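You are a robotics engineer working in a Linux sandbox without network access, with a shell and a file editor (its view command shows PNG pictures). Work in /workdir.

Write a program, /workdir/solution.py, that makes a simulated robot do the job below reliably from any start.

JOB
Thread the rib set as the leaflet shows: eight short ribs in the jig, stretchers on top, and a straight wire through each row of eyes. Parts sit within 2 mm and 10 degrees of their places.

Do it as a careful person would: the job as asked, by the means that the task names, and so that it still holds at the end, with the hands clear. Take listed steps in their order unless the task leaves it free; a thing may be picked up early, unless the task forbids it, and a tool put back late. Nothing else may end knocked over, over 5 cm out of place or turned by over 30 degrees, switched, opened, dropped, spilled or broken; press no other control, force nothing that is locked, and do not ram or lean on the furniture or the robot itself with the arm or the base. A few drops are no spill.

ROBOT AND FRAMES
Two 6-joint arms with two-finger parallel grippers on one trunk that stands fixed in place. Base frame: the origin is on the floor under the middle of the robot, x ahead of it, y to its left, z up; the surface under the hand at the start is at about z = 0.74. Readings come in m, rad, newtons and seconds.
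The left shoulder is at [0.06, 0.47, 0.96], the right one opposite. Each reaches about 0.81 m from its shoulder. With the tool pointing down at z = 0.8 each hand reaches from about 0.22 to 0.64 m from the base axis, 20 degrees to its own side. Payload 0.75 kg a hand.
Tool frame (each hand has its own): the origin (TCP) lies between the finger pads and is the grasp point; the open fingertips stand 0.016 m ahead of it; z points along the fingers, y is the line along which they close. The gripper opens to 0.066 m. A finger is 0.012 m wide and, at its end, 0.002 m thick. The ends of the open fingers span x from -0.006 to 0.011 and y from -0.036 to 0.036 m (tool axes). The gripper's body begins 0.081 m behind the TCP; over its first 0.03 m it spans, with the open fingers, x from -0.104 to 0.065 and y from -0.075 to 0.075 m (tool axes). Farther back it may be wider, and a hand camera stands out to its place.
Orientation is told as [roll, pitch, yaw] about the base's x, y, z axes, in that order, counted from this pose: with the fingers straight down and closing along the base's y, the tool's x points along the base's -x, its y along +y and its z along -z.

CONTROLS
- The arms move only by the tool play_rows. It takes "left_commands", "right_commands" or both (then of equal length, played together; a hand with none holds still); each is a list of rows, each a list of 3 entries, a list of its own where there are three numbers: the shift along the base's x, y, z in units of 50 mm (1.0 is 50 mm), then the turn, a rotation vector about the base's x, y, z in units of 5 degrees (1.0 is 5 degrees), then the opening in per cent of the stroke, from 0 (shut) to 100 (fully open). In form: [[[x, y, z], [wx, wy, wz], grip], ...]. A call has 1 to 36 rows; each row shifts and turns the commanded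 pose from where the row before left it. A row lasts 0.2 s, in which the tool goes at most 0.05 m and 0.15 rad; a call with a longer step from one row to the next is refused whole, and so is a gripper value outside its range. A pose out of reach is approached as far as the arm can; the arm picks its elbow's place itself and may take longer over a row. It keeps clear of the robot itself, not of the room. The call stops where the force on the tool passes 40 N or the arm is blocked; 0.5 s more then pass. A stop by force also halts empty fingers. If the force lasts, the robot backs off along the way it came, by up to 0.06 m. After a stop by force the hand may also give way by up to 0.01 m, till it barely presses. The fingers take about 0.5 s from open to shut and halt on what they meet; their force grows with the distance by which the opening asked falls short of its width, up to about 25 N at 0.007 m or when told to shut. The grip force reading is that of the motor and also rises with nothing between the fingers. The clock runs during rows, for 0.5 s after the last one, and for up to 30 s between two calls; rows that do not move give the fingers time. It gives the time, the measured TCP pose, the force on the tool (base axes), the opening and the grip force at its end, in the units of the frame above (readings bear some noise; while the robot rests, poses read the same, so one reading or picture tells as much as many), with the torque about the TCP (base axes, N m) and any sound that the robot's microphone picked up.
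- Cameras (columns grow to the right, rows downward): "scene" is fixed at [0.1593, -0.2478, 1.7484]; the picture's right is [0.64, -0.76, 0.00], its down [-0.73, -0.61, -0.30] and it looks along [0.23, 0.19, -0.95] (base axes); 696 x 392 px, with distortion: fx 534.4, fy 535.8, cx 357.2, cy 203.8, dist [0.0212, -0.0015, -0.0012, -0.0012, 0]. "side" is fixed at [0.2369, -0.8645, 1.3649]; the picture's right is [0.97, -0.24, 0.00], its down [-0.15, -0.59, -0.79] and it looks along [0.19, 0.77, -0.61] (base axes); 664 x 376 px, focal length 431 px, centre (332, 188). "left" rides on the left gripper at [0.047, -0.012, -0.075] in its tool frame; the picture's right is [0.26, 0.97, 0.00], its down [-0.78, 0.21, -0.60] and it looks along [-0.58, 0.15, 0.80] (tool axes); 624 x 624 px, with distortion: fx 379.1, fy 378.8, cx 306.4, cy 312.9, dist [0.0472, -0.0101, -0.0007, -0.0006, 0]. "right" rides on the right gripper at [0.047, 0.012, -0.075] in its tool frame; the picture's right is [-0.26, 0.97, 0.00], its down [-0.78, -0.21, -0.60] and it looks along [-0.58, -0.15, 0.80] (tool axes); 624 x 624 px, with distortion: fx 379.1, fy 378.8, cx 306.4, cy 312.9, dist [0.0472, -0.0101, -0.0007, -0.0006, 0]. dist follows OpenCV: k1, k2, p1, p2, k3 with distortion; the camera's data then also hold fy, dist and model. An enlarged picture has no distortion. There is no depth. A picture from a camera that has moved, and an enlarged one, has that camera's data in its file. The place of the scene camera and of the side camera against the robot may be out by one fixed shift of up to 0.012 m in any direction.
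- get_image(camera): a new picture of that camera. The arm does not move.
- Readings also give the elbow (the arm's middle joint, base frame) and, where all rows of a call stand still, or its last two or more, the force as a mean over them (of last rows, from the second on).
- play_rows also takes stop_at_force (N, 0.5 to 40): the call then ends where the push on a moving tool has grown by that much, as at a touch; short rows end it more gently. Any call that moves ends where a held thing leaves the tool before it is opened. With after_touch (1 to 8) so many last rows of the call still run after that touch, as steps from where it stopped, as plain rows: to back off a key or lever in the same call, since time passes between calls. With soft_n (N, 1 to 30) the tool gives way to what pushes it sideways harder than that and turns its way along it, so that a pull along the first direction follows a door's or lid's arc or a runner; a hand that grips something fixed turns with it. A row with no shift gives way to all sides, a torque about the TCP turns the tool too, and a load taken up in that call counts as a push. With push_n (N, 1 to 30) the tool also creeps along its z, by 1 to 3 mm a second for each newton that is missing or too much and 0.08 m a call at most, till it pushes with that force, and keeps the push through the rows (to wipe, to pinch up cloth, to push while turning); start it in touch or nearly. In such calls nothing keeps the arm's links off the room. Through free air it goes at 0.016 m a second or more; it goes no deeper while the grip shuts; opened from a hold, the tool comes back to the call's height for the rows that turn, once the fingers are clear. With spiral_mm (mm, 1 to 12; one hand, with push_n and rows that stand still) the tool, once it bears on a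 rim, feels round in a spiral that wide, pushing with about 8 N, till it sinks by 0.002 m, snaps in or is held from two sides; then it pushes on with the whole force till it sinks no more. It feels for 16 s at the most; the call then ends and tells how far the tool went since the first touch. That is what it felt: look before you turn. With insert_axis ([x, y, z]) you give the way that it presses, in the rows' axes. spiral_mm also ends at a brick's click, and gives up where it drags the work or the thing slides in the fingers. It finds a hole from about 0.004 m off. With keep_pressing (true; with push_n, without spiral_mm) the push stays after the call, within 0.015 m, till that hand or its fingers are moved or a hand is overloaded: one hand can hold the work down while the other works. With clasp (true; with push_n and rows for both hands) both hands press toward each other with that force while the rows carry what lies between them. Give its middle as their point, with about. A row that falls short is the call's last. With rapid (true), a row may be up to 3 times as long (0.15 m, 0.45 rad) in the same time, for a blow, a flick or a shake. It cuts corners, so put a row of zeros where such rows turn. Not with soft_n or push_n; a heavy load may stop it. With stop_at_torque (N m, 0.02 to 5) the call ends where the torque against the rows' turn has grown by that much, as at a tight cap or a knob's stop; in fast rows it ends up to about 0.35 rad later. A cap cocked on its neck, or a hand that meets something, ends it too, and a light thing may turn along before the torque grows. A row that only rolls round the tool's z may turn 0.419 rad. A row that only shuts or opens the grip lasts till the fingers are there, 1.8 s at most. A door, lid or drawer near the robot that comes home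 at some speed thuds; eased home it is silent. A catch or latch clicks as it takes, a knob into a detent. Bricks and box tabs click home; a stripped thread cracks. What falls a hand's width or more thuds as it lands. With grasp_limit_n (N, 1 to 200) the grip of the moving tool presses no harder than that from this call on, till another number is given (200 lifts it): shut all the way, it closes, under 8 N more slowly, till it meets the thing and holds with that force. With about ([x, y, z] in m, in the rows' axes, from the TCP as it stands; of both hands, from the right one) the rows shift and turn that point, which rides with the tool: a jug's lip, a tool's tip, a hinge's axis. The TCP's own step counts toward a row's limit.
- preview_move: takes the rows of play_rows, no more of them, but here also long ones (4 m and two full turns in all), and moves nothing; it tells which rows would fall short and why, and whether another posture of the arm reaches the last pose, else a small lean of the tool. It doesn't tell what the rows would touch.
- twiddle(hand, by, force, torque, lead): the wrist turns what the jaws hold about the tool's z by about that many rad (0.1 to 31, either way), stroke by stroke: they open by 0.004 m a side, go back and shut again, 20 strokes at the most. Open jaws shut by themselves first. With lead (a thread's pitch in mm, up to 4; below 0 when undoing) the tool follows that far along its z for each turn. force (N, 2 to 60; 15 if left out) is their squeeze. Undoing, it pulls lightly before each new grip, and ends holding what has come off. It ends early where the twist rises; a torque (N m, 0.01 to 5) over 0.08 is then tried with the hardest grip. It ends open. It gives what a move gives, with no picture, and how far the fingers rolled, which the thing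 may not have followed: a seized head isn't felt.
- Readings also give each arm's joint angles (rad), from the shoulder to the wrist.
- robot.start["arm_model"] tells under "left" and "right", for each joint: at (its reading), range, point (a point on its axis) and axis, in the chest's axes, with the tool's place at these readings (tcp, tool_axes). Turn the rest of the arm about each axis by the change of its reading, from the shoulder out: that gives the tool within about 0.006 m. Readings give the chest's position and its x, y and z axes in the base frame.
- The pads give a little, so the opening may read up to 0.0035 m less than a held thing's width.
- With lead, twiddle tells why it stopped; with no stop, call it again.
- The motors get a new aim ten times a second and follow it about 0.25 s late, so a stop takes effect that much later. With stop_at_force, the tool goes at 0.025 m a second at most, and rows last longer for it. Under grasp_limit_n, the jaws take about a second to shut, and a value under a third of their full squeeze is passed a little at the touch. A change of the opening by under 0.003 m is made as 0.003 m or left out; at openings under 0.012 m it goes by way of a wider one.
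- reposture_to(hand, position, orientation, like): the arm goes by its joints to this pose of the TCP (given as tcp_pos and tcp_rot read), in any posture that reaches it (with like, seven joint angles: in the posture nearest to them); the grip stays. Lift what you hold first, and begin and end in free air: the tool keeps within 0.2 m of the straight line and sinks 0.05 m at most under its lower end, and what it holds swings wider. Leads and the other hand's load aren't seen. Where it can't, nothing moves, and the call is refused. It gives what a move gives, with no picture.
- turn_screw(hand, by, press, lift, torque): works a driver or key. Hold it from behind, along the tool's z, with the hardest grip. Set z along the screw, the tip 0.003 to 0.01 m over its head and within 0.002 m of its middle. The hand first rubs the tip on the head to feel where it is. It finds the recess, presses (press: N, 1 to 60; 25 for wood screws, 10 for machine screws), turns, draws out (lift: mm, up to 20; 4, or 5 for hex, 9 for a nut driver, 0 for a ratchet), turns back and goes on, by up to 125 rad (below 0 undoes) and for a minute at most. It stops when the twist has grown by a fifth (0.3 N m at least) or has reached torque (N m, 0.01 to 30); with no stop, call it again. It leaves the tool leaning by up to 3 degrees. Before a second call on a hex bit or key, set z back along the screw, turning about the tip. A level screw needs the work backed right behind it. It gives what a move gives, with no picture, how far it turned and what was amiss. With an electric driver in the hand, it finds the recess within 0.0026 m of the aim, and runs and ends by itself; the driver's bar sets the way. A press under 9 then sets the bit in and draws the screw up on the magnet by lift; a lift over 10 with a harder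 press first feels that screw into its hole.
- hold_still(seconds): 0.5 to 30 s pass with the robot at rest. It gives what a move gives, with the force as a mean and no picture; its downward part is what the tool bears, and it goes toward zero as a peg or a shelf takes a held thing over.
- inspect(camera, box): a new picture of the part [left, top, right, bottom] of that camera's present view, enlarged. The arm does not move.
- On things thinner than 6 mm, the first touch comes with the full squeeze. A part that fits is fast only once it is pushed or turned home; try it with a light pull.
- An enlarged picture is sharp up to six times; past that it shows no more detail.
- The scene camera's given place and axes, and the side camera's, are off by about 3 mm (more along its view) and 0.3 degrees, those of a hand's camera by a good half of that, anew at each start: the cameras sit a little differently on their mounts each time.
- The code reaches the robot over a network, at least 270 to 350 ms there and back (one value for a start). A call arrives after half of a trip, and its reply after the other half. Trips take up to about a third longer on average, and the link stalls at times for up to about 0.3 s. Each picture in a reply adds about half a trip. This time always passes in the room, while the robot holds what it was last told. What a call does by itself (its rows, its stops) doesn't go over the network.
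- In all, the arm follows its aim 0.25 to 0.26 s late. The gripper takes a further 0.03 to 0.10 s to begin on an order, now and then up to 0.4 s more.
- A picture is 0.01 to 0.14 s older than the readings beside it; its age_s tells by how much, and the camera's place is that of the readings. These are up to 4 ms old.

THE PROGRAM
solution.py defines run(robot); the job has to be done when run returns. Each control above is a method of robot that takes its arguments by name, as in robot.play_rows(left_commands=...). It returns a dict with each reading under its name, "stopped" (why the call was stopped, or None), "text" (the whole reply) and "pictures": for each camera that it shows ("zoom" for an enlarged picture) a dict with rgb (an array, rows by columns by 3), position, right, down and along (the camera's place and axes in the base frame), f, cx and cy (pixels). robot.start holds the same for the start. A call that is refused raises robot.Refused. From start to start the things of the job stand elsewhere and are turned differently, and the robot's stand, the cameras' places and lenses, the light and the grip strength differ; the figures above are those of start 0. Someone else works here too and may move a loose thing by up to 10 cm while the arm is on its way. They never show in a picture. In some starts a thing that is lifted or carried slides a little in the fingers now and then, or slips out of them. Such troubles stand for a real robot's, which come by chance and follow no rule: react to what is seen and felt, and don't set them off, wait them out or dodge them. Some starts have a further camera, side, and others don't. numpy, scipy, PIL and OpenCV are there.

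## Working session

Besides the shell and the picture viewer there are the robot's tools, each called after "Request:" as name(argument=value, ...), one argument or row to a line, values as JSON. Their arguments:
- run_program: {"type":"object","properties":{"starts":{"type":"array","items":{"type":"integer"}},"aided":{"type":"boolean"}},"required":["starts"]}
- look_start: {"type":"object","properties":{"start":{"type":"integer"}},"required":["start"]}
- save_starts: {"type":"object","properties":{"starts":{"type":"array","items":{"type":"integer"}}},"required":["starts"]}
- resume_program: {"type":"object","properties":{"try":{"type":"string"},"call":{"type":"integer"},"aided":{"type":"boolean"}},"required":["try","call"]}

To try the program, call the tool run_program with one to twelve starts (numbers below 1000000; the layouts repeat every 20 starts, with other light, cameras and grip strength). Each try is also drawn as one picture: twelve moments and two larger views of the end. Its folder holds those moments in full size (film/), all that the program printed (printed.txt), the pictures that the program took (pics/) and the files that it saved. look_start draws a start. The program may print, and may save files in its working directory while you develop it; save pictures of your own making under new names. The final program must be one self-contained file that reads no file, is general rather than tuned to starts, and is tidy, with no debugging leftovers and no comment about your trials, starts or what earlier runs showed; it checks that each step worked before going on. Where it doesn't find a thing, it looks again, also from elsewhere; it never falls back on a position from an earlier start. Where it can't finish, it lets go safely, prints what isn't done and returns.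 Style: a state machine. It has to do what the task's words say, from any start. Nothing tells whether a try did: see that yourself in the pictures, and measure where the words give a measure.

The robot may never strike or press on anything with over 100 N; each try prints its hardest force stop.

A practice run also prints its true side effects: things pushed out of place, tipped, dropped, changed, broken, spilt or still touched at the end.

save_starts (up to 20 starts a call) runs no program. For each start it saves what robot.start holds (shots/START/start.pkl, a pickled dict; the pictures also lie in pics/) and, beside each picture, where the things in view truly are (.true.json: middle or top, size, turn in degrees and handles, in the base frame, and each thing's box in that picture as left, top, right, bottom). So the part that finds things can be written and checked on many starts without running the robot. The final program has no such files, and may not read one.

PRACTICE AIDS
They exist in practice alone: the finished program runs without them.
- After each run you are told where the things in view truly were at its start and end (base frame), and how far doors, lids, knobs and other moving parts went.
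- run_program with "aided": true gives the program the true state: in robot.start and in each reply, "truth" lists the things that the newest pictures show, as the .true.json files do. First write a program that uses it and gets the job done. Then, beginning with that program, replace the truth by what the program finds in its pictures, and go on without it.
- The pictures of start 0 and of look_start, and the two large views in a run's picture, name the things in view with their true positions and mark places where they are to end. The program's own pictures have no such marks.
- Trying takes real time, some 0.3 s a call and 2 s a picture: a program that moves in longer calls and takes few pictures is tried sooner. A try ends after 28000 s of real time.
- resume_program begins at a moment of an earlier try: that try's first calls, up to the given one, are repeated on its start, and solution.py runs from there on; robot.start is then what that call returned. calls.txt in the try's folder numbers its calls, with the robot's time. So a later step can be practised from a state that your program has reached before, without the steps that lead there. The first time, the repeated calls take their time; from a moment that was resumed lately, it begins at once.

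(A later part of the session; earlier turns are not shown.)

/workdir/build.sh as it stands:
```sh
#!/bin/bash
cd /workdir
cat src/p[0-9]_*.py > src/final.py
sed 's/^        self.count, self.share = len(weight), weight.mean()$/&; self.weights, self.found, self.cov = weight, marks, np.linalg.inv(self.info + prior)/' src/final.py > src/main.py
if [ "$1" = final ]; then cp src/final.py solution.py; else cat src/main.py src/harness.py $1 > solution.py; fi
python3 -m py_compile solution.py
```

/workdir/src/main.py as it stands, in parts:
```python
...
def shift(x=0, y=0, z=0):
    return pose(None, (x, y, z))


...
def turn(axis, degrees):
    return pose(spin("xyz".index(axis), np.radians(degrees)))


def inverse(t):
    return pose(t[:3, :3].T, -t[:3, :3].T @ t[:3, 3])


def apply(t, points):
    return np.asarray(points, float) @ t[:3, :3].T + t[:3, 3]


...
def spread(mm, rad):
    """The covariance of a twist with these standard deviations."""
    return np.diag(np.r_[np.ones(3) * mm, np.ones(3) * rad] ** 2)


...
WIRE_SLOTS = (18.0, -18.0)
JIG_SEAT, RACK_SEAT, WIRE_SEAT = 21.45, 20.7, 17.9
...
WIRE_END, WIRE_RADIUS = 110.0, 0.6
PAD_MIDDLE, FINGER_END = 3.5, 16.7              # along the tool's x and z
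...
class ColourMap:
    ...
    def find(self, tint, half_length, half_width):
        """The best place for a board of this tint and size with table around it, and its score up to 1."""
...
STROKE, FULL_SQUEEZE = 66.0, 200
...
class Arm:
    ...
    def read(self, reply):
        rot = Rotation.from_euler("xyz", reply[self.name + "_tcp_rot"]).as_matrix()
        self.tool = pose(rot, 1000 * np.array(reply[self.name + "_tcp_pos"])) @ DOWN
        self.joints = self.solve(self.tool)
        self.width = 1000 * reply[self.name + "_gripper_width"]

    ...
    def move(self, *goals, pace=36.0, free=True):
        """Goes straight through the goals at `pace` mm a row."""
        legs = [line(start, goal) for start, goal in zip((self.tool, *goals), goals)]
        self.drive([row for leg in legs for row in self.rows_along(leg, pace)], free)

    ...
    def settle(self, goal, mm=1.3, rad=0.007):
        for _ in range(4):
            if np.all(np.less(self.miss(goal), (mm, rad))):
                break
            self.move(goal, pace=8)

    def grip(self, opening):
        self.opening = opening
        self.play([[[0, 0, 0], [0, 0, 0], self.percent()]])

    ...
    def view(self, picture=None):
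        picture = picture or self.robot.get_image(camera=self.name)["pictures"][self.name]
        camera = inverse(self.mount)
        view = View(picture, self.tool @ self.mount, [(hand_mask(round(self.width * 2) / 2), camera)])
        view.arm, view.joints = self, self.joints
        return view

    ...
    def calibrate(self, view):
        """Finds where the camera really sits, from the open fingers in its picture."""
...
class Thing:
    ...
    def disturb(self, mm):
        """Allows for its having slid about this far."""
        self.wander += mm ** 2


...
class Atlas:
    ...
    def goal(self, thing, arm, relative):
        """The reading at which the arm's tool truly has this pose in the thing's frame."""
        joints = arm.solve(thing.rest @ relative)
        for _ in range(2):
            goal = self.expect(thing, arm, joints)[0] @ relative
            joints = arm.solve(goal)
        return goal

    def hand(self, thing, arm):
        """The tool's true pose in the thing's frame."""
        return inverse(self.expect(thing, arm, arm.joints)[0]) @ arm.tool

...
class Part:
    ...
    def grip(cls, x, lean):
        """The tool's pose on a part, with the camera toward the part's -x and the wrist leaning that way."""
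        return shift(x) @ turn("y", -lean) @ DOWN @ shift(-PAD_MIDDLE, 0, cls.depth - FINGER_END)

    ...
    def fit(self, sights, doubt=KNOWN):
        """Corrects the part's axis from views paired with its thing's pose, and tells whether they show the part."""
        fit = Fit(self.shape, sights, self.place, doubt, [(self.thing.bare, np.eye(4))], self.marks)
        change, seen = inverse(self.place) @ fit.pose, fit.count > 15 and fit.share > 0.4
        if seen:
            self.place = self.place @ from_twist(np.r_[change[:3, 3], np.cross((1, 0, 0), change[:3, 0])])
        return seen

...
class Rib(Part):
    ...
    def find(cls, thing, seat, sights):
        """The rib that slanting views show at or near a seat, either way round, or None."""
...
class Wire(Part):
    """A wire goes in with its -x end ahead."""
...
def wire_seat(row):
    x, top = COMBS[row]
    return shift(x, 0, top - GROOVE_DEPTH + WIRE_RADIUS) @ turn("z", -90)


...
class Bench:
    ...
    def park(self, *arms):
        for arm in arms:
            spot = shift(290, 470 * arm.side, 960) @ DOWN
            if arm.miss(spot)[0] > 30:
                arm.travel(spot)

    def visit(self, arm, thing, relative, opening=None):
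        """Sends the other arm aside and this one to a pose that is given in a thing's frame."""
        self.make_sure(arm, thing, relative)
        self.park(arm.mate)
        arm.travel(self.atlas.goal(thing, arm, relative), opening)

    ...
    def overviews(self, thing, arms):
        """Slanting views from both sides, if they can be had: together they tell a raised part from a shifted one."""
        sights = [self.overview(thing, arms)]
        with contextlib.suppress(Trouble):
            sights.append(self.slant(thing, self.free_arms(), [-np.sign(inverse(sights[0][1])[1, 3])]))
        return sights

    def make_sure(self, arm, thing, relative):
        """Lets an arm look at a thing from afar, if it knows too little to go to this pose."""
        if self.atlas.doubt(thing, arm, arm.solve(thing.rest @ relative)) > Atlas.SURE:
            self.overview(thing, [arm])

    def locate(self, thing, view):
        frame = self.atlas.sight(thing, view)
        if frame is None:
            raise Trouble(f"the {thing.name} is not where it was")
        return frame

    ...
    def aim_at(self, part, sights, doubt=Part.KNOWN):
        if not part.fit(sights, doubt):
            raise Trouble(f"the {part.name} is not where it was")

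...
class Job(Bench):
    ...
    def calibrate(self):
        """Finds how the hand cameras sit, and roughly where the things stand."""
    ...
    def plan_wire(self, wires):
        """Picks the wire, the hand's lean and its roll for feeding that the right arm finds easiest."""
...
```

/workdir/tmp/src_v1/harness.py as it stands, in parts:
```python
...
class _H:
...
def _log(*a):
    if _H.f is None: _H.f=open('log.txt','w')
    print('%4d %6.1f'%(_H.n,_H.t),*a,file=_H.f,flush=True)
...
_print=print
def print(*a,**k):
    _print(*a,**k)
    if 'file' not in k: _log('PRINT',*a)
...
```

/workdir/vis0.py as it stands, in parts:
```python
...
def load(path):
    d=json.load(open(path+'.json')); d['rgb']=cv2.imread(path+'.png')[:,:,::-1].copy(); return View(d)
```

```bash
cd /workdir; ./build.sh final; awk 'length>120' solution.py | wc -l; cat tmp/exp5.py; echo ------; cat tmp/exp8.py; echo ------; cat src/harness.py; ls runs | tail -30
```

```text
0

class Exp(Job):
    def close(s,m):
        a=s.right; a.squeeze=3
        if m==0: a.grip(0)
        if m==1: a.squeeze=1; a.grip(0)
        if m==2: a.grip(2.0); a.grip(0)
        if m==3:
            a.opening=0; a.play([[[0,0,0],[0,0,0],float(g)] for g in np.round(np.linspace(21,0,22),1)])
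        if m==4: a.grip(0.66)
        if m==5: a.squeeze=200; a.grip(0)
        r=_H.calls[-1][2]
        return r['right_gripper_width']*1e3,r['right_finger_force']
    def look(s,wire):
        a,t=s.right,s.wire_rack
        t.disturb(3); v=a.view(); f=s.locate(t,v)
        ok=wire.fit([(v,f)],spread((1,1,0.5),(0.06,0.003,0.015)))
        return inverse(f)@inverse(a.mount),ok
    def run(s):
        _H.overlays=False
        rng=np.random.default_rng(int(abs(s.robot.start['left_tcp_pos'][0])*1e4))
        s.calibrate(); a,t=s.right,s.wire_rack; s.row=0; n=0; dead=[]
        s.make_sure(a,s.jig,wire_seat(0)@Wire.grip(WIRE_END,0))
        for k in range(5):
          try:
            sights=s.overviews(t,[a]); wires=[]
            for y in WIRE_SLOTS:
                w=Wire.find(t,shift(0,y,WIRE_SEAT),sights)
                if w and y not in dead: wires+=[w,Wire(t,w.place@turn('z',180))]
            if not wires: break
            s.plan_wire(wires); w=s.part; grip=Wire.grip(Wire.HOLD,s.lean); slot=18*np.sign(w.place[1,3])
            s.visit(a,t,w.place@grip@shift(z=-55),STROKE); v=a.view(); s.aim_at(w,[(v,s.locate(t,v))]); a.grip(15)
            g=s.atlas.goal(t,a,w.place@grip); a.move(g@shift(z=-14),g,pace=14)
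            s.look(w)
            while n<72:
                n+=1; m=int(rng.integers(6))
                dy,dyaw=rng.normal(0,0.9),rng.normal(0,1.0)
                dy=float(np.clip(dy-0.0,-2.5,2.5))
                g=s.atlas.goal(t,a,w.place@shift(Wire.HOLD,dy)@turn('z',dyaw)@shift(-Wire.HOLD)@grip)
                a.move(g,pace=8); a.settle(g,1.5,0.012)
                h0,ok=s.look(w); tool0=a.tool; rel=inverse(w.place)@h0
                ey=apply(rel,(PAD_MIDDLE,0,FINGER_END-4)); eyaw=np.degrees(np.arctan2(-rel[1,0],-rel[0,0]))
                wd,ff=s.close(m); a.squeeze=200; a.grip(15)
                h1,ok=s.look(w)
                kick=inverse(tool0@inverse(h0))@(a.tool@inverse(h1))
                ends=apply(kick,[(-70,0,0),(70,0,0)])[:,1]
                off=apply(w.place,[(-70,0,0),(70,0,0)])-(0,slot,WIRE_SEAT)
                T=_H.calls[-1][2].get('truth') or []
                low=min([x['foot_top_z'][0] for x in T if x['name']=='straight wire']+[1])*1e3
                _log('CYCLE m',m,'err %.2f %.2f %.2f'%(ey[1],eyaw,ey[2]),'w %.1f ff %.1f'%(wd,ff),'kick %.2f %.2f'%tuple(ends),'off %.2f %.2f'%tuple(off[:,1]),'low %.0f'%low,ok)
                if np.abs(off[:,1]).max()>1.4 or low<757.5:
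                    a.squeeze=3; a.grip(0); p=a.tool; a.move(shift(z=10)@p,pace=8)
                    T=_H.calls[-1][2].get('truth') or []; H=[x for x in T if x['name']=='wire holder']
                    stuck=bool(H and H[0]['tilt']>2)
                    _log('SUSPECT m',m,'stuck',stuck); a.move(p,pace=4); a.squeeze=200; a.grip(15)
                    if stuck: dead.append(slot)
                    break
            a.move(a.tool@shift(z=-40),pace=14); t.disturb(10)
            if n>=72: break
          except Trouble as e:
            _log('TROUBLE',e); a.squeeze=200; a.grip(15); a.move(a.tool@shift(z=-40),pace=14); t.disturb(10)
        s.park(a)
def _main(robot): Exp(robot).run()
------

class Exp(Job):
    """Pushes each wire back and forth to gather figures on the last steps."""
    bias=0
    def overhang(s): return super().overhang()+s.bias
    def push_wire(s):
        s.bias=2.5 if s.pushes==0 and s.row==0 and s.force else 0
        if s.bias: _log('FORCED OVERSHOOT')
        try: return super().push_wire()
        finally: s.bias=0
def _main(robot):
    j=Exp(robot); j.force=int(robot.start['left_tcp_pos'][0]*1e4)%2==0; j.run()
------


# ===================================================================== DEVELOPMENT HARNESS (not in the final program)
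import pickle as _pk, time as _tm, sys as _sys, traceback as _tb
np.set_printoptions(precision=2, suppress=True, linewidth=200)
def heading(t): return np.degrees(np.arctan2(t[1,0],t[0,0]))
class _H:
    calls=[]; n=0; t=0; t0=0; f=None; overlays=True
def _log(*a):
    if _H.f is None: _H.f=open('log.txt','w')
    print('%4d %6.1f'%(_H.n,_H.t),*a,file=_H.f,flush=True)
def _tw(x): return '['+' '.join('%.2f'%v for v in x[:3])+' |'+' '.join('%.1f'%(v*1e3) for v in x[3:])+']'
class _Spy:
    def __init__(s,robot): s._r=robot; s.start=robot.start; s.Refused=robot.Refused
    def __getattr__(s,name):
        fn=getattr(s._r,name)
        def call(**k):
            _H.n+=1
            r=fn(**k); _H.t=r.get('time',_H.t)
            _H.calls.append((name,k,{a:(b if a!='pictures' else {c:{x:y for x,y in p.items() if x!='rgb'} for c,p in b.items()}) for a,b in r.items()}))
            _truth(r)
            if name=='play_rows':
                h='left' if 'left_commands' in k else 'right'; rows=k[h+'_commands']
                snd=[l for l in r['text'].split('\n') if any(w in l.lower() for w in('sound','heard','thud','click'))]
                _log('  rows',h[0],len(rows),'w %.1f'%(r[h+'_gripper_width']*1e3),'ff',r[h+'_finger_force'],'F',r[h+'_contact_force'],r['stopped'] or '',*snd)
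            return r
        return call
def _wrap(cls,name,after):
    orig=getattr(cls,name)
    def f(self,*a,**k):
        r=orig(self,*a,**k); after(self,r,*a,**k); return r
    f.__name__=name; setattr(cls,name,f)
def _tag(self,r,*a,**k): self.n=_H.n; self.fits=[]
_wrap(View,'__init__',_tag)
def _overlay(view):
    im=np.clip(255*(view.rgb/255.)**.7,0,255).astype(np.uint8)
    for j,f in enumerate(view.fits):
        n=0
        for part,frame in f.found:
            w=f.weights[n:n+len(part)];n+=len(part)
            if part.view is view:
                for (u,v),ww in zip(view.project(apply(frame@f.pose,part.points)),w): cv2.circle(im,(int(u*16),int(v*16)),14,((0,255,0) if f.shape and len(f.shape.solids)>8 else (0,200,255)) if ww>.3 else (255,0,0),-1,cv2.LINE_AA,4)
    cv2.imwrite('o%04d_%s.jpg'%(view.n,view.arm.name[0] if view.arm else 's'),im[:,:,::-1],[cv2.IMWRITE_JPEG_QUALITY,88])
def _fit(self,r,shape,sights,guess,cov,others=(),kind=None,seed=0):
    names={id(v):k for k,v in globals().items() if isinstance(v,Shape)}
    x=to_twist(inverse(guess)@self.pose)
    _log('  fit',names.get(id(shape),len(shape.solids) if shape else 'wire'),'n',self.count,'share %.2f weak %.2f'%(self.share,self.weakest),_tw(x),'sd',_tw(np.sqrt(np.diag(self.cov))) if self.count else '')
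    if self.count and _H.overlays:
        for v,_ in sights: v.fits.append(self); _overlay(v)
_wrap(Fit,'__init__',_fit)
_wrap(Arm,'move',lambda s,r,*g,**k:_log('  move',s.name[0],'at',np.round(s.tool[:3,3]),'miss',_tw(to_twist(inverse(g[-1])@s.tool)),'q',s.joints))
_wrap(Arm,'travel',lambda s,r,g,*a,**k:_log('  travel',s.name[0],'at',np.round(s.tool[:3,3]),'miss',_tw(to_twist(inverse(g)@s.tool)),'q',s.joints))
def _we(*a):
    r=_wire_end(*a); _log('  wire_end',a[2],r); return r
_wire_end=wire_end; wire_end=_we
_wrap(Atlas,'sight',lambda s,r,t,v,*a,**k:_log('  sight',t.name,'ok' if r is not None else 'FAILED'))
def _ft(*a):
    r=joint_gap(*a); _log('  gap',r)
    return r
Rib.offset=staticmethod(_ft)
_wrap(Rib,'bands',lambda p,r,s:_log('  bands',r.ravel()))
def _pts(p): return [(-115,0,0),(135,0,0)] if p.name=='rib' else [(-110,0,0),(110,0,0)]
def _load(s,r,arm):
    p=arm.load; h=s.atlas.hand(s.jig,arm)@p.in_tool
    _log('  load in jig', apply(h,_pts(p)).ravel(),'roll %.1f'%np.degrees(h[2,1]))
_wrap(Bench,'inspect_load',_load)
_wrap(Part,'fit',lambda p,r,*a,**k:_log('  part',p.name,apply(p.place,_pts(p)).ravel(),'roll %.1f'%np.degrees(p.place[2,1])))
_wrap(Rib,'seated',lambda p,r,k,**kw:_log('  DOWN' if kw else '  SEATED',k,r,(apply(inverse(jig_seat(k))@p.place,[(-100,0,0),(120,0,0)])-[(-100,0,0),(120,0,0)]).ravel()))
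_wrap(Bench,'make_sure',lambda s,r,a,t,rel:_log('  doubt',a.name[0],t.name,'%.1f'%s.atlas.doubt(t,a,a.solve(t.rest@rel))))
_wrap(Thing,'place_by',lambda t,r,c:_log('  PLACE',t.name,r,None if t.rest is None else (t.rest[:2,3],heading(t.rest))))
_wrap(Job,'watch_wire',lambda s,r,arm:_log('  WATCH',arm.name[0],r,apply(inverse(wire_seat(s.row))@s.part.place,[(-110,0,0),(110,0,0)]).ravel()))
_wrap(Part,'fit_along',lambda w,r,*a:_log('  ALONG',r,apply(w.place,(0,0,0))))
_T={}
def _truth(r):
    for k,x in enumerate(r.get('truth') or []):
        c=np.array(x.get('centre',x.get('top',[0,0,0])))*1e3; L=_T.setdefault(x['name'],[])
        if not any(np.abs(c-o).max()<1.5 for o in L):
            L.append(c); _log('    TRUTH',x['name'],c,x.get('yaw'),np.round(np.array(x.get('size',[0]))*1e3))
def _state(name):
    orig=getattr(Job,name)
    def f(self):
        _log('STATE',name,'slot',self.slot,[(a.name[0],round(float(g[0,3])),round(float(np.degrees(np.arcsin(g[0,2]))))) for a,g in (self.route or [])],'real %.0f'%(_tm.time()-_H.t0)); return orig(self)
    f.__name__=name; setattr(Job,name,f)
import inspect as _in
for _n,_f in list(vars(Job).items()):
    if _in.isfunction(_f) and list(_in.signature(_f).parameters)==['self'] and _n not in('run','overhang','carry_on'): _state(_n)
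_print=print
def print(*a,**k):
    _print(*a,**k)
    if 'file' not in k: _log('PRINT',*a)
def _main(robot): Job(robot).run()
def run(robot):
    _H.t0=_tm.time(); _H.calls=[]; _H.n=0; _H.f=None; _T.clear(); _truth(robot.start)
    try: _main(_Spy(robot))
    except Exception:
        _log(_tb.format_exc()); _print(_tb.format_exc()[-900:])
    _pk.dump(({k:v for k,v in robot.start.items() if k!='pictures'},_H.calls),open('calls.pkl','wb'))
    _print('calls',_H.n,'time',_H.t,'real %.0f'%(_tm.time()-_H.t0))
023_start1012
024_start10
024_start12
024_start13
024_start2
024_start3
024_start4
024_start5
024_start6
026_start1012
027_start1012
028_start1012
028_start22
028_start26
028_start28
028_start31
028_start37
028_start40
028_start46
028_start66
028_start77154
029_start1012
029_start23
029_start24
029_start25
029_start29
029_start30
029_start42
029_start86
030_start24
```

```bash
cd /workdir; cat > tmp/k1.py <<'E'
import glob,re,numpy as np
rows=[]
for f in glob.glob('runs/024_*/log.txt'):
    L=open(f).read().split('\n')
    for i,l in enumerate(L):
        if 'CYCLE' in l:
            t=l.split(); k=t.index('m')
            rows.append([float(t[k+1]),float(t[k+3]),float(t[k+4]),float(t[k+5]),float(t[k+7]),float(t[k+9]),float(t[k+11]),float(t[k+12]),float(t[k+14]),float(t[k+15]),float(t[k+17]),float(t[1])])
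        if 'SUSPECT' in l: print(f[5:18],l[-30:],rows[-1])
R=np.array(rows); np.set_printoptions(precision=2,suppress=True,linewidth=200)
for m in range(6):
    r=R[R[:,0]==m]; rot=np.degrees((r[:,7]-r[:,6])/140); lat=(r[:,7]*88+r[:,6]*52)/140
    A=np.c_[r[:,1],r[:,2],np.ones(len(r))]
    c=np.linalg.lstsq(A,rot,rcond=None)[0]; c2=np.linalg.lstsq(A,lat,rcond=None)[0]
    print(m,len(r),'w %.2f ff %.1f'%(r[:,4].mean(),r[:,5].mean()),'rot rms %.2f'%np.sqrt(np.mean(rot**2)),c,'res %.2f'%np.std(rot-A@c),'lat rms %.2f'%np.sqrt(np.mean(lat**2)),c2,'res %.2f'%np.std(lat-A@c2))
E
python3 tmp/k1.py; grep -h real runs/024_*/printed.txt; grep -h -B3 -A8 -m1 "ff" runs/029_start24/log.txt | head -5; grep -n -A22 "STATE take_wire" runs/029_start24/log.txt | head -5; python3 - <<'E'
import pickle
s,c=pickle.load(open('/workdir/runs/029_start24/calls.pkl','rb'))
for n,k,r in c[239:246]:
    print(n,{a:(len(b) if isinstance(b,list) else b) for a,b in k.items()},r.get('time'),list((r.get('pictures') or {}).keys()),r.get('right_gripper_width'),r.get('right_finger_force'),r.get('right_tcp_rot'))
E
```

```text
024_start10/l   257.5 SUSPECT m 1 stuck True [1.0, -0.38, -1.1, -0.32, 0.2, 14.0, -2.15, -2.07, 2.96, -0.48, 757.0, 253.6]
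024_start10/l   379.6 SUSPECT m 2 stuck True [2.0, 0.36, 0.87, 0.25, 0.0, 32.9, 1.68, 1.24, -3.89, 0.54, 757.0, 375.7]
024_start12/l   215.8 SUSPECT m 3 stuck True [3.0, 0.01, 1.83, 0.12, 0.0, 31.6, 0.4, 2.27, -2.95, 0.48, 757.0, 211.7]
024_start12/l  251.3 SUSPECT m 3 stuck False [3.0, -0.22, -0.72, 0.16, 0.0, 33.0, -0.32, -2.94, -0.11, -0.54, 757.0, 247.2]
024_start12/l  281.4 SUSPECT m 5 stuck False [5.0, 0.03, -0.13, -0.49, 0.0, 30.9, -0.09, -0.18, -0.42, -0.6, 757.0, 277.4]
024_start12/l  311.3 SUSPECT m 5 stuck False [5.0, -1.02, 0.12, 0.41, 0.0, 32.4, -1.79, -2.44, -0.57, 0.41, 757.0, 307.3]
024_start12/l  346.4 SUSPECT m 3 stuck False [3.0, 1.64, 0.61, -0.22, 0.0, 33.7, 0.49, 1.82, -0.87, -0.22, 757.0, 342.3]
024_start3/lo   162.0 SUSPECT m 2 stuck True [2.0, 0.26, 1.91, -0.08, 0.0, 23.8, -0.04, 2.02, -2.91, 0.42, 757.0, 158.0]
024_start3/lo  197.2 SUSPECT m 2 stuck False [2.0, -0.42, -0.93, 1.14, 0.1, 23.9, 0.33, -0.05, 0.33, -0.54, 757.0, 193.1]
024_start3/lo  228.0 SUSPECT m 0 stuck False [0.0, -1.52, -0.29, -1.11, 0.6, 9.4, -2.76, -2.68, -0.77, -0.55, 757.0, 223.9]
024_start3/lo  290.7 SUSPECT m 3 stuck False [3.0, 0.27, -0.59, 0.34, 0.1, 24.5, -0.28, -1.78, 0.28, -0.49, 757.0, 286.6]
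024_start6/lo    90.0 SUSPECT m 3 stuck True [3.0, -0.1, 2.19, 0.39, 0.0, 33.0, 0.37, 1.83, -4.87, -0.06, 757.0, 86.2]
024_start6/lo  128.1 SUSPECT m 5 stuck False [5.0, 0.44, -0.15, 0.83, 0.0, 30.0, 0.05, -0.02, -0.04, 0.18, 757.0, 124.2]
024_start6/lo  166.2 SUSPECT m 4 stuck False [4.0, 0.31, -0.14, -0.68, 0.2, 16.5, -0.04, 0.02, -0.25, -0.56, 757.0, 162.3]
024_start6/lo  204.3 SUSPECT m 5 stuck False [5.0, 0.33, 0.15, -0.08, 0.0, 32.7, 0.06, 0.08, -0.62, -0.16, 757.0, 200.4]
024_start6/lo  245.7 SUSPECT m 0 stuck False [0.0, 0.21, 0.46, -0.09, 0.5, 11.4, -0.7, -0.24, -0.84, -0.23, 757.0, 241.7]
024_start2/lo   145.2 SUSPECT m 0 stuck True [0.0, 0.07, -0.94, -0.55, 0.0, 32.8, -0.92, -0.45, 2.5, -0.5, 757.0, 141.1]
024_start2/lo  183.8 SUSPECT m 3 stuck False [3.0, -2.75, -0.02, 0.16, 0.0, 31.6, -3.01, -3.92, -0.62, -0.61, 757.0, 179.7]
024_start2/lo  217.5 SUSPECT m 0 stuck False [0.0, -0.13, 0.07, 0.42, 0.3, 10.4, -0.03, 0.02, 0.54, -0.11, 757.0, 213.4]
024_start2/lo  250.4 SUSPECT m 1 stuck False [1.0, -0.79, 0.17, -0.23, 0.6, 9.6, 0.66, 0.9, -0.63, 0.31, 757.0, 246.3]
024_start2/lo   284.1 SUSPECT m 0 stuck True [0.0, 0.62, -1.64, -0.04, 0.3, 11.5, 1.4, -0.92, 0.58, -0.58, 757.0, 279.9]
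024_start13/l    41.1 SUSPECT m 0 stuck True [0.0, -0.05, -1.69, -0.21, 0.3, 13.1, 0.51, -0.98, 2.39, -0.44, 757.0, 37.0]
024_start13/l   79.4 SUSPECT m 0 stuck False [0.0, 0.22, 0.47, 0.32, 0.0, 20.4, -2.07, -1.82, 0.54, 0.59, 757.0, 75.5]
024_start13/l  117.4 SUSPECT m 4 stuck False [4.0, 1.65, -1.19, 0.04, 0.3, 18.5, 2.78, 0.49, -0.61, -0.56, 757.0, 113.5]
024_start13/l  155.4 SUSPECT m 0 stuck False [0.0, -1.91, 0.97, -0.37, 0.6, 9.4, -2.49, -3.02, -0.54, 0.57, 757.0, 151.6]
024_start13/l  193.3 SUSPECT m 4 stuck False [4.0, -0.22, 0.63, 0.04, 0.3, 13.6, -2.66, -2.36, -0.6, 0.53, 757.0, 189.4]
0 51 w 0.35 ff 13.1 rot rms 0.71 [ 0.14  0.56 -0.03] res 0.35 lat rms 1.68 [ 1.25  0.07 -0.19] res 0.78
1 48 w 0.39 ff 12.1 rot rms 0.43 [ 0.11  0.33 -0.03] res 0.26 lat rms 1.36 [1.04 0.16 0.06] res 0.88
2 43 w 0.01 ff 31.3 rot rms 1.04 [ 0.08  0.78 -0.18] res 0.42 lat rms 1.51 [ 1.31  0.26 -0.06] res 0.75
3 49 w 0.13 ff 28.0 rot rms 0.72 [ 0.09  0.66 -0.11] res 0.33 lat rms 1.79 [ 1.18  0.55 -0.12] res 0.90
4 50 w 0.36 ff 12.4 rot rms 0.57 [0.15 0.51 0.  ] res 0.30 lat rms 1.48 [ 1.35  0.3  -0.07] res 0.74
5 38 w 0.01 ff 30.2 rot rms 0.77 [ 0.08  0.66 -0.01] res 0.22 lat rms 1.35 [1.22 0.08 0.01] res 0.55
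calls 299 time 397.3 real 562
calls 222 time 355.9 real 484
calls 99 time 203.2 real 287
calls 176 time 294.4 real 406
calls 193 time 300.4 real 404
calls 403 time 548.2 real 721
calls 390 time 515.4 real 697
calls 135 time 255.7 real 337
   0    0.0   PLACE rib holder True (array([410., 204.]), np.float64(0.0))
   0    0.0   PLACE wire holder True (array([ 402., -328.]), np.float64(85.0))
   0    0.0 STATE survey slot None [] real 4
   1    5.7   rows r 15 w 66.1 ff 0.1 F [3.5, 0.3, 0.1] 
   1    5.7   travel r at [ 291. -470.  960.] miss [-1.30 0.40 0.00 |-2.0 4.0 1.0] q [-0.   -0.36  2.28  0.    1.23  0.  ]
856: 234  617.3 STATE take_wire slot 7 [('r', -66, 15)] real 629
857- 234  617.3   doubt r jig 2.7
858- 235  622.0     TRUTH white tray [ 745. -515.  755.] -90.0 [230. 230.  30.]
859- 235  622.0   rows r 12 w 66.1 ff 0.1 F [-4.5, -1.0, 0.4] 
860- 235  622.0   travel r at [ 473. -364.  891.] miss [0.02 1.13 0.33 |0.3 0.4 2.0] q [ 0.27  0.58  1.33 -0.04  1.6  -1.73]
get_image {'camera': 'right'} None ['right'] None None None
play_rows {'grasp_limit_n': 200, 'right_commands': 1} 631.7 [] 0.0148 0.1 [0.026, 0.358, 1.489]
play_rows {'grasp_limit_n': 200, 'right_commands': 10} 634.5 [] 0.0148 0.1 [0.026, 0.361, 1.483]
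get_image {'camera': 'right'} None ['right'] None None None
play_rows {'grasp_limit_n': 3, 'right_commands': 1} 636.8 [] 0.0003 15.1 [0.028, 0.365, 1.479]
play_rows {'grasp_limit_n': 3, 'right_commands': 5} 638.7 [] 0.0 14.5 [0.028, 0.363, 1.48]
play_rows {'grasp_limit_n': 3, 'right_commands': 5} 640.6 [] 0.0 14.4 [0.028, 0.361, 1.48]
```

```bash
cd /workdir; cat > tmp/exp10.py <<'E'

class Exp(Job):
    def look(s,wire):
        a,t=s.right,s.wire_rack
        t.disturb(3); v=a.view(); f=s.locate(t,v)
        ok=wire.fit([(v,f)],spread((1,1,0.5),(0.06,0.003,0.015)))
        return inverse(f)@inverse(a.mount),ok
    def run(s):
        _H.overlays=False
        rng=np.random.default_rng(int(abs(s.robot.start['left_tcp_pos'][0])*1e4))
        s.calibrate(); a,t=s.right,s.wire_rack; s.row=0; n=0; dead=[]; N=96; tally={0:[0,0],2:[0,0]}
        s.make_sure(a,s.jig,wire_seat(0)@Wire.grip(WIRE_END,0))
        for k in range(6):
          try:
            sights=s.overviews(t,[a]); wires=[]
            for y in WIRE_SLOTS:
                w=Wire.find(t,shift(0,y,WIRE_SEAT),sights)
                if w and y not in dead: wires+=[w,Wire(t,w.place@turn('z',180))]
            if not wires: break
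            s.plan_wire(wires); w=s.part; grip=Wire.grip(Wire.HOLD,s.lean); slot=18*np.sign(w.place[1,3])
            s.visit(a,t,w.place@grip@shift(z=-55),STROKE); v=a.view(); s.aim_at(w,[(v,s.locate(t,v))]); a.grip(15)
            g=s.atlas.goal(t,a,w.place@grip); a.move(g@shift(z=-14),g,pace=14)
            s.look(w)
            while n<N:
                n+=1; m=2 if n<=72 else 0
                dy,dyaw=m*(-1)**n,rng.uniform(0.7,1.9)*(-1)**(n//2)
                g=s.atlas.goal(t,a,w.place@shift(Wire.HOLD,dy)@turn('z',dyaw)@shift(-Wire.HOLD)@grip)
                a.move(g,pace=8); a.settle(g,1.5,0.012)
                h0=s.atlas.hand(t,a); tool0=a.tool; rel=inverse(w.place)@h0
                ey=apply(rel,(PAD_MIDDLE,0,FINGER_END-4)); eyaw=np.degrees(np.arctan2(-rel[1,0],-rel[0,0]))
                a.squeeze=3; a.grip(0); wd=a.width; jig=(inverse(tool0)@a.tool)[1,3]; a.squeeze=200; a.grip(15)
                h1,ok=s.look(w)
                kick=inverse(tool0@inverse(h0))@(a.tool@inverse(h1))
                ends=apply(kick,[(-70,0,0),(70,0,0)])[:,1]
                off=apply(w.place,[(-70,0,0),(70,0,0)])-(0,slot,WIRE_SEAT)
                _log('CYCLE m',m,'err %.2f %.2f %.2f'%(ey[1],eyaw,ey[2]),'w %.1f jig %.2f'%(wd,jig),'kick %.2f %.2f'%tuple(ends),'off %.2f %.2f'%tuple(off[:,1]),ok)
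                tally[m][0]+=1
                if np.abs(off[:,1]).max()>1.4 or not ok:
                    a.squeeze=3; a.grip(0); p=a.tool; a.move(shift(z=10)@p,pace=8); a.view()
                    T=_H.calls[-1][2].get('truth') or []; H=[x for x in T if x['name']=='wire holder']
                    stuck=bool(H and H[0]['tilt']>2)
                    _log('SUSPECT m',m,'stuck',stuck); a.move(p,pace=4); a.squeeze=200; a.grip(15)
                    if stuck: dead.append(slot); tally[m][1]+=1
                    break
            a.move(a.tool@shift(z=-40),pace=14); t.disturb(10)
            if n>=N: break
          except Trouble as e:
            _log('TROUBLE',e); a.squeeze=200; a.grip(15); a.move(a.tool@shift(z=-40),pace=14); t.disturb(10)
        s.park(a); _print(tally)
def _main(robot): Exp(robot).run()
E
./build.sh tmp/exp10.py
```

```text
(no output)
```

Request:
run_program(
  starts=[24,1012,2,3,6,10,13,5],
  aided=true,
)

```text
start 24: the program ran to its end; ended at 610 s after 462 calls; force stops 0; side effects: none; picture: runs/031_start24/film.png
truly, at the start (base frame, m): threading jig middle [0.41, -0.065, 0.756], turned -90.0 degrees; short black rib middle [0.407, 0.279, 0.764], turned -90.0 degrees; short black rib middle [0.407, 0.255, 0.764], turned -90.0 degrees; short black rib middle [0.413, 0.231, 0.764], turned 90.0 degrees; short black rib middle [0.407, 0.207, 0.764], turned -90.0 degrees; short black rib middle [0.407, 0.183, 0.764], turned -90.0 degrees; short black rib middle [0.413, 0.159, 0.764], turned 90.0 degrees; short black rib middle [0.407, 0.135, 0.764], turned -90.0 degrees; short black rib middle [0.407, 0.111, 0.764], turned -90.0 degrees; straight wire middle [0.425, -0.336, 0.759], turned -96.0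 degrees; straight wire middle [0.389, -0.332, 0.759], turned -96.0 degrees; long rib holder middle [0.41, 0.195, 0.754], turned -90.0 degrees; wire holder middle [0.407, -0.334, 0.75], turned -96.0 degrees; rib set leaflet middle [0.717, -0.17, 0.873], turned -91.0 degrees
truly, at the end (base frame, m): threading jig middle [0.41, -0.065, 0.756], turned -90.0 degrees; short black rib middle [0.407, 0.279, 0.764], turned -90.0 degrees; short black rib middle [0.407, 0.255, 0.764], turned -90.0 degrees; short black rib middle [0.413, 0.231, 0.764], turned 90.0 degrees; short black rib middle [0.407, 0.207, 0.764], turned -90.0 degrees; short black rib middle [0.407, 0.183, 0.764], turned -90.0 degrees; short black rib middle [0.413, 0.159, 0.764], turned 90.0 degrees; short black rib middle [0.407, 0.135, 0.764], turned -90.0 degrees; short black rib middle [0.407, 0.111, 0.764], turned -90.0 degrees; straight wire middle [0.429, -0.331, 0.758], turned -97.0 degrees; straight wire middle [0.395, -0.33, 0.759], turned -95.0 degrees; wire holder middle [0.412, -0.33, 0.75], turned -95.0 degrees; long rib holder middle [0.41, 0.195, 0.754], turned -90.0 degrees
{0: [22, 2], 2: [72, 0]}
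calls 462 time 610.1 real 732

start 1012: the program ran to its end; ended at 599 s after 462 calls; force stops 0; side effects: none; picture: runs/031_start1012/film.png
truly, at the start (base frame, m): threading jig middle [0.41, -0.115, 0.756], turned -90.0 degrees; short black rib middle [0.411, 0.232, 0.764], turned -88.0 degrees; short black rib middle [0.411, 0.208, 0.764], turned -88.0 degrees; short black rib middle [0.419, 0.184, 0.764], turned 92.0 degrees; short black rib middle [0.413, 0.16, 0.764], turned -88.0 degrees; short black rib middle [0.413, 0.136, 0.764], turned -88.0 degrees; short black rib middle [0.421, 0.112, 0.764], turned 92.0 degrees; short black rib middle [0.415, 0.088, 0.764], turned -88.0 degrees; short black rib middle [0.416, 0.064, 0.764], turned -88.0 degrees; straight wire middle [0.455, -0.405, 0.759], turned -126.0 degrees; straight wire middle [0.426, -0.384, 0.759], turned -126.0 degrees; long rib holder middle [0.417, 0.148, 0.754], turned -88.0 degrees; wire holder middle [0.441, -0.394, 0.75], turned -126.0 degrees; red cloth middle [0.743, 0.295, 0.761], its own corners [[0.692, 0.401, 0.755], [0.747, 0.332, 0.741], [0.676, 0.147, 0.741], [0.78, 0.347, 0.741]], 27% lying open
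truly, at the end (base frame, m): threading jig middle [0.41, -0.115, 0.756], turned -90.0 degrees; short black rib middle [0.411, 0.232, 0.764], turned -88.0 degrees; short black rib middle [0.411, 0.208, 0.764], turned -88.0 degrees; short black rib middle [0.419, 0.184, 0.764], turned 92.0 degrees; short black rib middle [0.413, 0.16, 0.764], turned -88.0 degrees; short black rib middle [0.413, 0.136, 0.764], turned -88.0 degrees; short black rib middle [0.421, 0.112, 0.764], turned 92.0 degrees; short black rib middle [0.415, 0.088, 0.764], turned -88.0 degrees; short black rib middle [0.416, 0.064, 0.764], turned -88.0 degrees; straight wire middle [0.464, -0.415, 0.759], turned -137.0 degrees; straight wire middle [0.435, -0.396, 0.758], turned -136.0 degrees; wire holder middle [0.45, -0.403, 0.75], turned -138.0 degrees; long rib holder middle [0.417, 0.148, 0.754], turned -88.0 degrees
{0: [24, 1], 2: [72, 0]}
calls 462 time 598.4 real 764

start 2: the program ran to its end; ended at 369 s after 260 calls; force stops 0; side effects: none; picture: runs/031_start2/film.png
truly, at the start (base frame, m): threading jig middle [0.51, 0.035, 0.756], turned -90.0 degrees; short black rib middle [0.506, 0.379, 0.764], turned -90.0 degrees; short black rib middle [0.506, 0.355, 0.764], turned -90.0 degrees; short black rib middle [0.513, 0.331, 0.764], turned 90.0 degrees; short black rib middle [0.506, 0.307, 0.764], turned -90.0 degrees; short black rib middle [0.506, 0.283, 0.764], turned -90.0 degrees; short black rib middle [0.513, 0.259, 0.764], turned 90.0 degrees; short black rib middle [0.507, 0.235, 0.764], turned -90.0 degrees; short black rib middle [0.507, 0.211, 0.764], turned -90.0 degrees; straight wire middle [0.566, -0.255, 0.759], turned -72.0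 degrees; straight wire middle [0.532, -0.267, 0.759], turned -72.0 degrees; long rib holder middle [0.51, 0.295, 0.754], turned -90.0 degrees; wire holder middle [0.549, -0.261, 0.75], turned -72.0 degrees
truly, at the end (base frame, m): threading jig middle [0.51, 0.035, 0.756], turned -90.0 degrees; short black rib middle [0.506, 0.379, 0.764], turned -90.0 degrees; short black rib middle [0.506, 0.355, 0.764], turned -90.0 degrees; short black rib middle [0.513, 0.331, 0.764], turned 90.0 degrees; short black rib middle [0.506, 0.307, 0.764], turned -90.0 degrees; short black rib middle [0.506, 0.283, 0.764], turned -90.0 degrees; short black rib middle [0.513, 0.259, 0.764], turned 90.0 degrees; short black rib middle [0.507, 0.235, 0.764], turned -90.0 degrees; short black rib middle [0.507, 0.211, 0.764], turned -90.0 degrees; straight wire middle [0.56, -0.262, 0.759], turned -75.0 degrees; straight wire middle [0.522, -0.27, 0.758], turned -73.0 degrees; long rib holder middle [0.51, 0.295, 0.754], turned -90.0 degrees; wire holder middle [0.542, -0.266, 0.75], turned -75.0 degrees; red rosette middle [0.535, -0.775, 0.76], turned -90.0 degrees
{0: [0, 0], 2: [53, 2]}
calls 260 time 368.6 real 488

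start 3: the program ran to its end; ended at 553 s after 425 calls; force stops 0; side effects: none; picture: runs/031_start3/film.png
truly, at the start (base frame, m): threading jig middle [0.41, 0.035, 0.756], turned -90.0 degrees; short black rib middle [0.407, 0.379, 0.764], turned -90.0 degrees; short black rib middle [0.407, 0.355, 0.764], turned -90.0 degrees; short black rib middle [0.413, 0.331, 0.764], turned 90.0 degrees; short black rib middle [0.407, 0.307, 0.764], turned -90.0 degrees; short black rib middle [0.407, 0.283, 0.764], turned -90.0 degrees; short black rib middle [0.413, 0.259, 0.764], turned 90.0 degrees; short black rib middle [0.407, 0.235, 0.764], turned -90.0 degrees; short black rib middle [0.407, 0.211, 0.764], turned -90.0 degrees; straight wire middle [0.423, -0.251, 0.759], turned -114.0 degrees; straight wire middle [0.39, -0.237, 0.759], turned -114.0 degrees; long rib holder middle [0.41, 0.295, 0.754], turned -90.0 degrees; wire holder middle [0.407, -0.244, 0.75], turned -114.0 degrees
truly, at the end (base frame, m): threading jig middle [0.41, 0.035, 0.756], turned -90.0 degrees; short black rib middle [0.407, 0.379, 0.764], turned -90.0 degrees; short black rib middle [0.407, 0.355, 0.764], turned -90.0 degrees; short black rib middle [0.413, 0.331, 0.764], turned 90.0 degrees; short black rib middle [0.407, 0.307, 0.764], turned -90.0 degrees; short black rib middle [0.407, 0.283, 0.764], turned -90.0 degrees; short black rib middle [0.413, 0.259, 0.764], turned 90.0 degrees; short black rib middle [0.407, 0.235, 0.764], turned -90.0 degrees; short black rib middle [0.407, 0.211, 0.764], turned -90.0 degrees; straight wire middle [0.431, -0.256, 0.759], turned -121.0 degrees; straight wire middle [0.407, -0.241, 0.758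], turned -115.0 degrees; long rib holder middle [0.41, 0.295, 0.754], turned -90.0 degrees; wire holder middle [0.415, -0.246, 0.75], turned -122.0 degrees; short shaft middle [0.565, -0.775, 0.836], turned -90.0 degrees; peg board middle [0.5, -0.805, 0.759], turned -90.0 degrees
{0: [24, 0], 2: [72, 1]}
calls 425 time 552.7 real 686

start 6: the program ran to its end; ended at 468 s after 307 calls; force stops 0; side effects: none; picture: runs/031_start6/film.png
truly, at the start (base frame, m): threading jig middle [0.46, -0.115, 0.756], turned -90.0 degrees; short black rib middle [0.457, 0.229, 0.764], turned -90.0 degrees; short black rib middle [0.457, 0.205, 0.764], turned -90.0 degrees; short black rib middle [0.463, 0.181, 0.764], turned 90.0 degrees; short black rib middle [0.457, 0.157, 0.764], turned -90.0 degrees; short black rib middle [0.457, 0.133, 0.764], turned -90.0 degrees; short black rib middle [0.463, 0.109, 0.764], turned 90.0 degrees; short black rib middle [0.457, 0.085, 0.764], turned -90.0 degrees; short black rib middle [0.457, 0.061, 0.764], turned -90.0 degrees; straight wire middle [0.457, -0.377, 0.759], turned -92.0 degrees; straight wire middle [0.421, -0.376, 0.759], turned -92.0 degrees; long rib holder middle [0.46, 0.145, 0.754], turned -90.0 degrees; wire holder middle [0.439, -0.377, 0.75], turned -92.0 degrees; rib set leaflet middle [0.78, -0.097, 0.873], turned -92.0 degrees
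truly, at the end (base frame, m): threading jig middle [0.46, -0.115, 0.756], turned -90.0 degrees; short black rib middle [0.457, 0.229, 0.764], turned -90.0 degrees; short black rib middle [0.457, 0.205, 0.764], turned -90.0 degrees; short black rib middle [0.463, 0.181, 0.764], turned 90.0 degrees; short black rib middle [0.457, 0.157, 0.764], turned -90.0 degrees; short black rib middle [0.457, 0.133, 0.764], turned -90.0 degrees; short black rib middle [0.463, 0.109, 0.764], turned 90.0 degrees; short black rib middle [0.457, 0.085, 0.764], turned -90.0 degrees; short black rib middle [0.457, 0.061, 0.764], turned -90.0 degrees; straight wire middle [0.47, -0.377, 0.759], turned -101.0 degrees; straight wire middle [0.434, -0.374, 0.759], turned -100.0 degrees; wire holder middle [0.452, -0.376, 0.75], turned -101.0 degrees; long rib holder middle [0.46, 0.145, 0.754], turned -90.0 degrees
{0: [0, 0], 2: [52, 1]}
calls 307 time 467.7 real 609

start 10: the program ran to its end; ended at 590 s after 454 calls; force stops 0; side effects: none; picture: runs/031_start10/film.png
truly, at the start (base frame, m): threading jig middle [0.46, -0.015, 0.756], turned -90.0 degrees; short black rib middle [0.456, 0.329, 0.764], turned -90.0 degrees; short black rib middle [0.456, 0.305, 0.764], turned -90.0 degrees; short black rib middle [0.463, 0.281, 0.764], turned 90.0 degrees; short black rib middle [0.456, 0.257, 0.764], turned -90.0 degrees; short black rib middle [0.457, 0.233, 0.764], turned -90.0 degrees; short black rib middle [0.463, 0.209, 0.764], turned 90.0 degrees; short black rib middle [0.457, 0.185, 0.764], turned -90.0 degrees; short black rib middle [0.457, 0.161, 0.764], turned -90.0 degrees; straight wire middle [0.487, -0.334, 0.759], turned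 -111.0 degrees; straight wire middle [0.453, -0.321, 0.759], turned -111.0 degrees; long rib holder middle [0.46, 0.245, 0.754], turned -90.0 degrees; wire holder middle [0.47, -0.328, 0.75], turned -111.0 degrees
truly, at the end (base frame, m): threading jig middle [0.46, -0.015, 0.756], turned -90.0 degrees; short black rib middle [0.456, 0.329, 0.764], turned -90.0 degrees; short black rib middle [0.456, 0.305, 0.764], turned -90.0 degrees; short black rib middle [0.463, 0.281, 0.764], turned 90.0 degrees; short black rib middle [0.456, 0.257, 0.764], turned -90.0 degrees; short black rib middle [0.457, 0.233, 0.764], turned -90.0 degrees; short black rib middle [0.463, 0.209, 0.764], turned 90.0 degrees; short black rib middle [0.457, 0.185, 0.764], turned -90.0 degrees; short black rib middle [0.457, 0.161, 0.764], turned -90.0 degrees; straight wire middle [0.505, -0.341, 0.759], turned -114.0 degrees; straight wire middle [0.471, -0.327, 0.759], turned -114.0 degrees; wire holder middle [0.488, -0.334, 0.75], turned -114.0 degrees; long rib holder middle [0.46, 0.245, 0.754], turned -90.0 degrees
{0: [24, 0], 2: [72, 0]}
calls 454 time 589.9 real 715

start 13: the program ran to its end; ended at 539 s after 426 calls; force stops 0; side effects: none; picture: runs/031_start13/film.png
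truly, at the start (base frame, m): threading jig middle [0.41, -0.015, 0.756], turned -90.0 degrees; short black rib middle [0.408, 0.325, 0.764], turned -86.0 degrees; short black rib middle [0.409, 0.301, 0.764], turned -86.0 degrees; short black rib middle [0.417, 0.277, 0.764], turned 94.0 degrees; short black rib middle [0.412, 0.253, 0.764], turned -86.0 degrees; short black rib middle [0.414, 0.229, 0.764], turned -86.0 degrees; short black rib middle [0.422, 0.205, 0.764], turned 94.0 degrees; short black rib middle [0.417, 0.181, 0.764], turned -86.0 degrees; short black rib middle [0.418, 0.157, 0.764], turned -86.0 degrees; straight wire middle [0.426, -0.289, 0.759], turned -80.0 degrees; straight wire middle [0.391, -0.295, 0.759], turned -80.0 degrees; long rib holder middle [0.416, 0.241, 0.754], turned -86.0 degrees; wire holder middle [0.409, -0.292, 0.75], turned -80.0 degrees; rib set leaflet middle [0.731, -0.082, 0.873], turned -96.0 degrees
truly, at the end (base frame, m): threading jig middle [0.41, -0.015, 0.756], turned -90.0 degrees; short black rib middle [0.408, 0.325, 0.764], turned -86.0 degrees; short black rib middle [0.409, 0.301, 0.764], turned -86.0 degrees; short black rib middle [0.417, 0.277, 0.764], turned 94.0 degrees; short black rib middle [0.412, 0.253, 0.764], turned -86.0 degrees; short black rib middle [0.414, 0.229, 0.764], turned -86.0 degrees; short black rib middle [0.422, 0.205, 0.764], turned 94.0 degrees; short black rib middle [0.417, 0.181, 0.764], turned -86.0 degrees; short black rib middle [0.418, 0.157, 0.764], turned -86.0 degrees; straight wire middle [0.42, -0.288, 0.758], turned -101.0 degrees; straight wire middle [0.395, -0.297, 0.759], turned -91.0 degrees; wire holder middle [0.413, -0.294, 0.75], turned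 -92.0 degrees; long rib holder middle [0.416, 0.241, 0.754], turned -86.0 degrees; red rosette middle [0.435, -0.825, 0.76], turned -90.0 degrees
{0: [24, 0], 2: [72, 1]}
calls 426 time 539.1 real 693

start 5: the program ran to its end; ended at 449 s after 341 calls; force stops 0; side effects: none; picture: runs/031_start5/film.png
truly, at the start (base frame, m): threading jig middle [0.46, 0.035, 0.756], turned -90.0 degrees; short black rib middle [0.455, 0.377, 0.764], turned -88.0 degrees; short black rib middle [0.456, 0.353, 0.764], turned -88.0 degrees; short black rib middle [0.463, 0.33, 0.764], turned 92.0 degrees; short black rib middle [0.457, 0.305, 0.764], turned -88.0 degrees; short black rib middle [0.458, 0.281, 0.764], turned -88.0 degrees; short black rib middle [0.465, 0.258, 0.764], turned 92.0 degrees; short black rib middle [0.459, 0.233, 0.764], turned -88.0 degrees; short black rib middle [0.46, 0.209, 0.764], turned -88.0 degrees; straight wire middle [0.466, -0.232, 0.759], turned -76.0 degrees; straight wire middle [0.431, -0.241, 0.759], turned -76.0 degrees; long rib holder middle [0.461, 0.293, 0.754], turned -88.0 degrees; wire holder middle [0.448, -0.236, 0.75], turned -76.0 degrees
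truly, at the end (base frame, m): threading jig middle [0.46, 0.035, 0.756], turned -90.0 degrees; short black rib middle [0.455, 0.377, 0.764], turned -88.0 degrees; short black rib middle [0.456, 0.353, 0.764], turned -88.0 degrees; short black rib middle [0.463, 0.33, 0.764], turned 92.0 degrees; short black rib middle [0.457, 0.305, 0.764], turned -88.0 degrees; short black rib middle [0.458, 0.281, 0.764], turned -88.0 degrees; short black rib middle [0.465, 0.258, 0.764], turned 92.0 degrees; short black rib middle [0.459, 0.233, 0.764], turned -88.0 degrees; short black rib middle [0.46, 0.209, 0.764], turned -88.0 degrees; straight wire middle [0.443, -0.238, 0.758], turned -79.0 degrees; straight wire middle [0.416, -0.236, 0.758], turned -87.0 degrees; long rib holder middle [0.461, 0.293, 0.754], turned -88.0 degrees; wire holder middle [0.433, -0.239, 0.75], turned -86.0 degrees; red rosette middle [0.485, -0.775, 0.76], turned -90.0 degrees
{0: [3, 1], 2: [72, 1]}
calls 341 time 448.8 real 597
```

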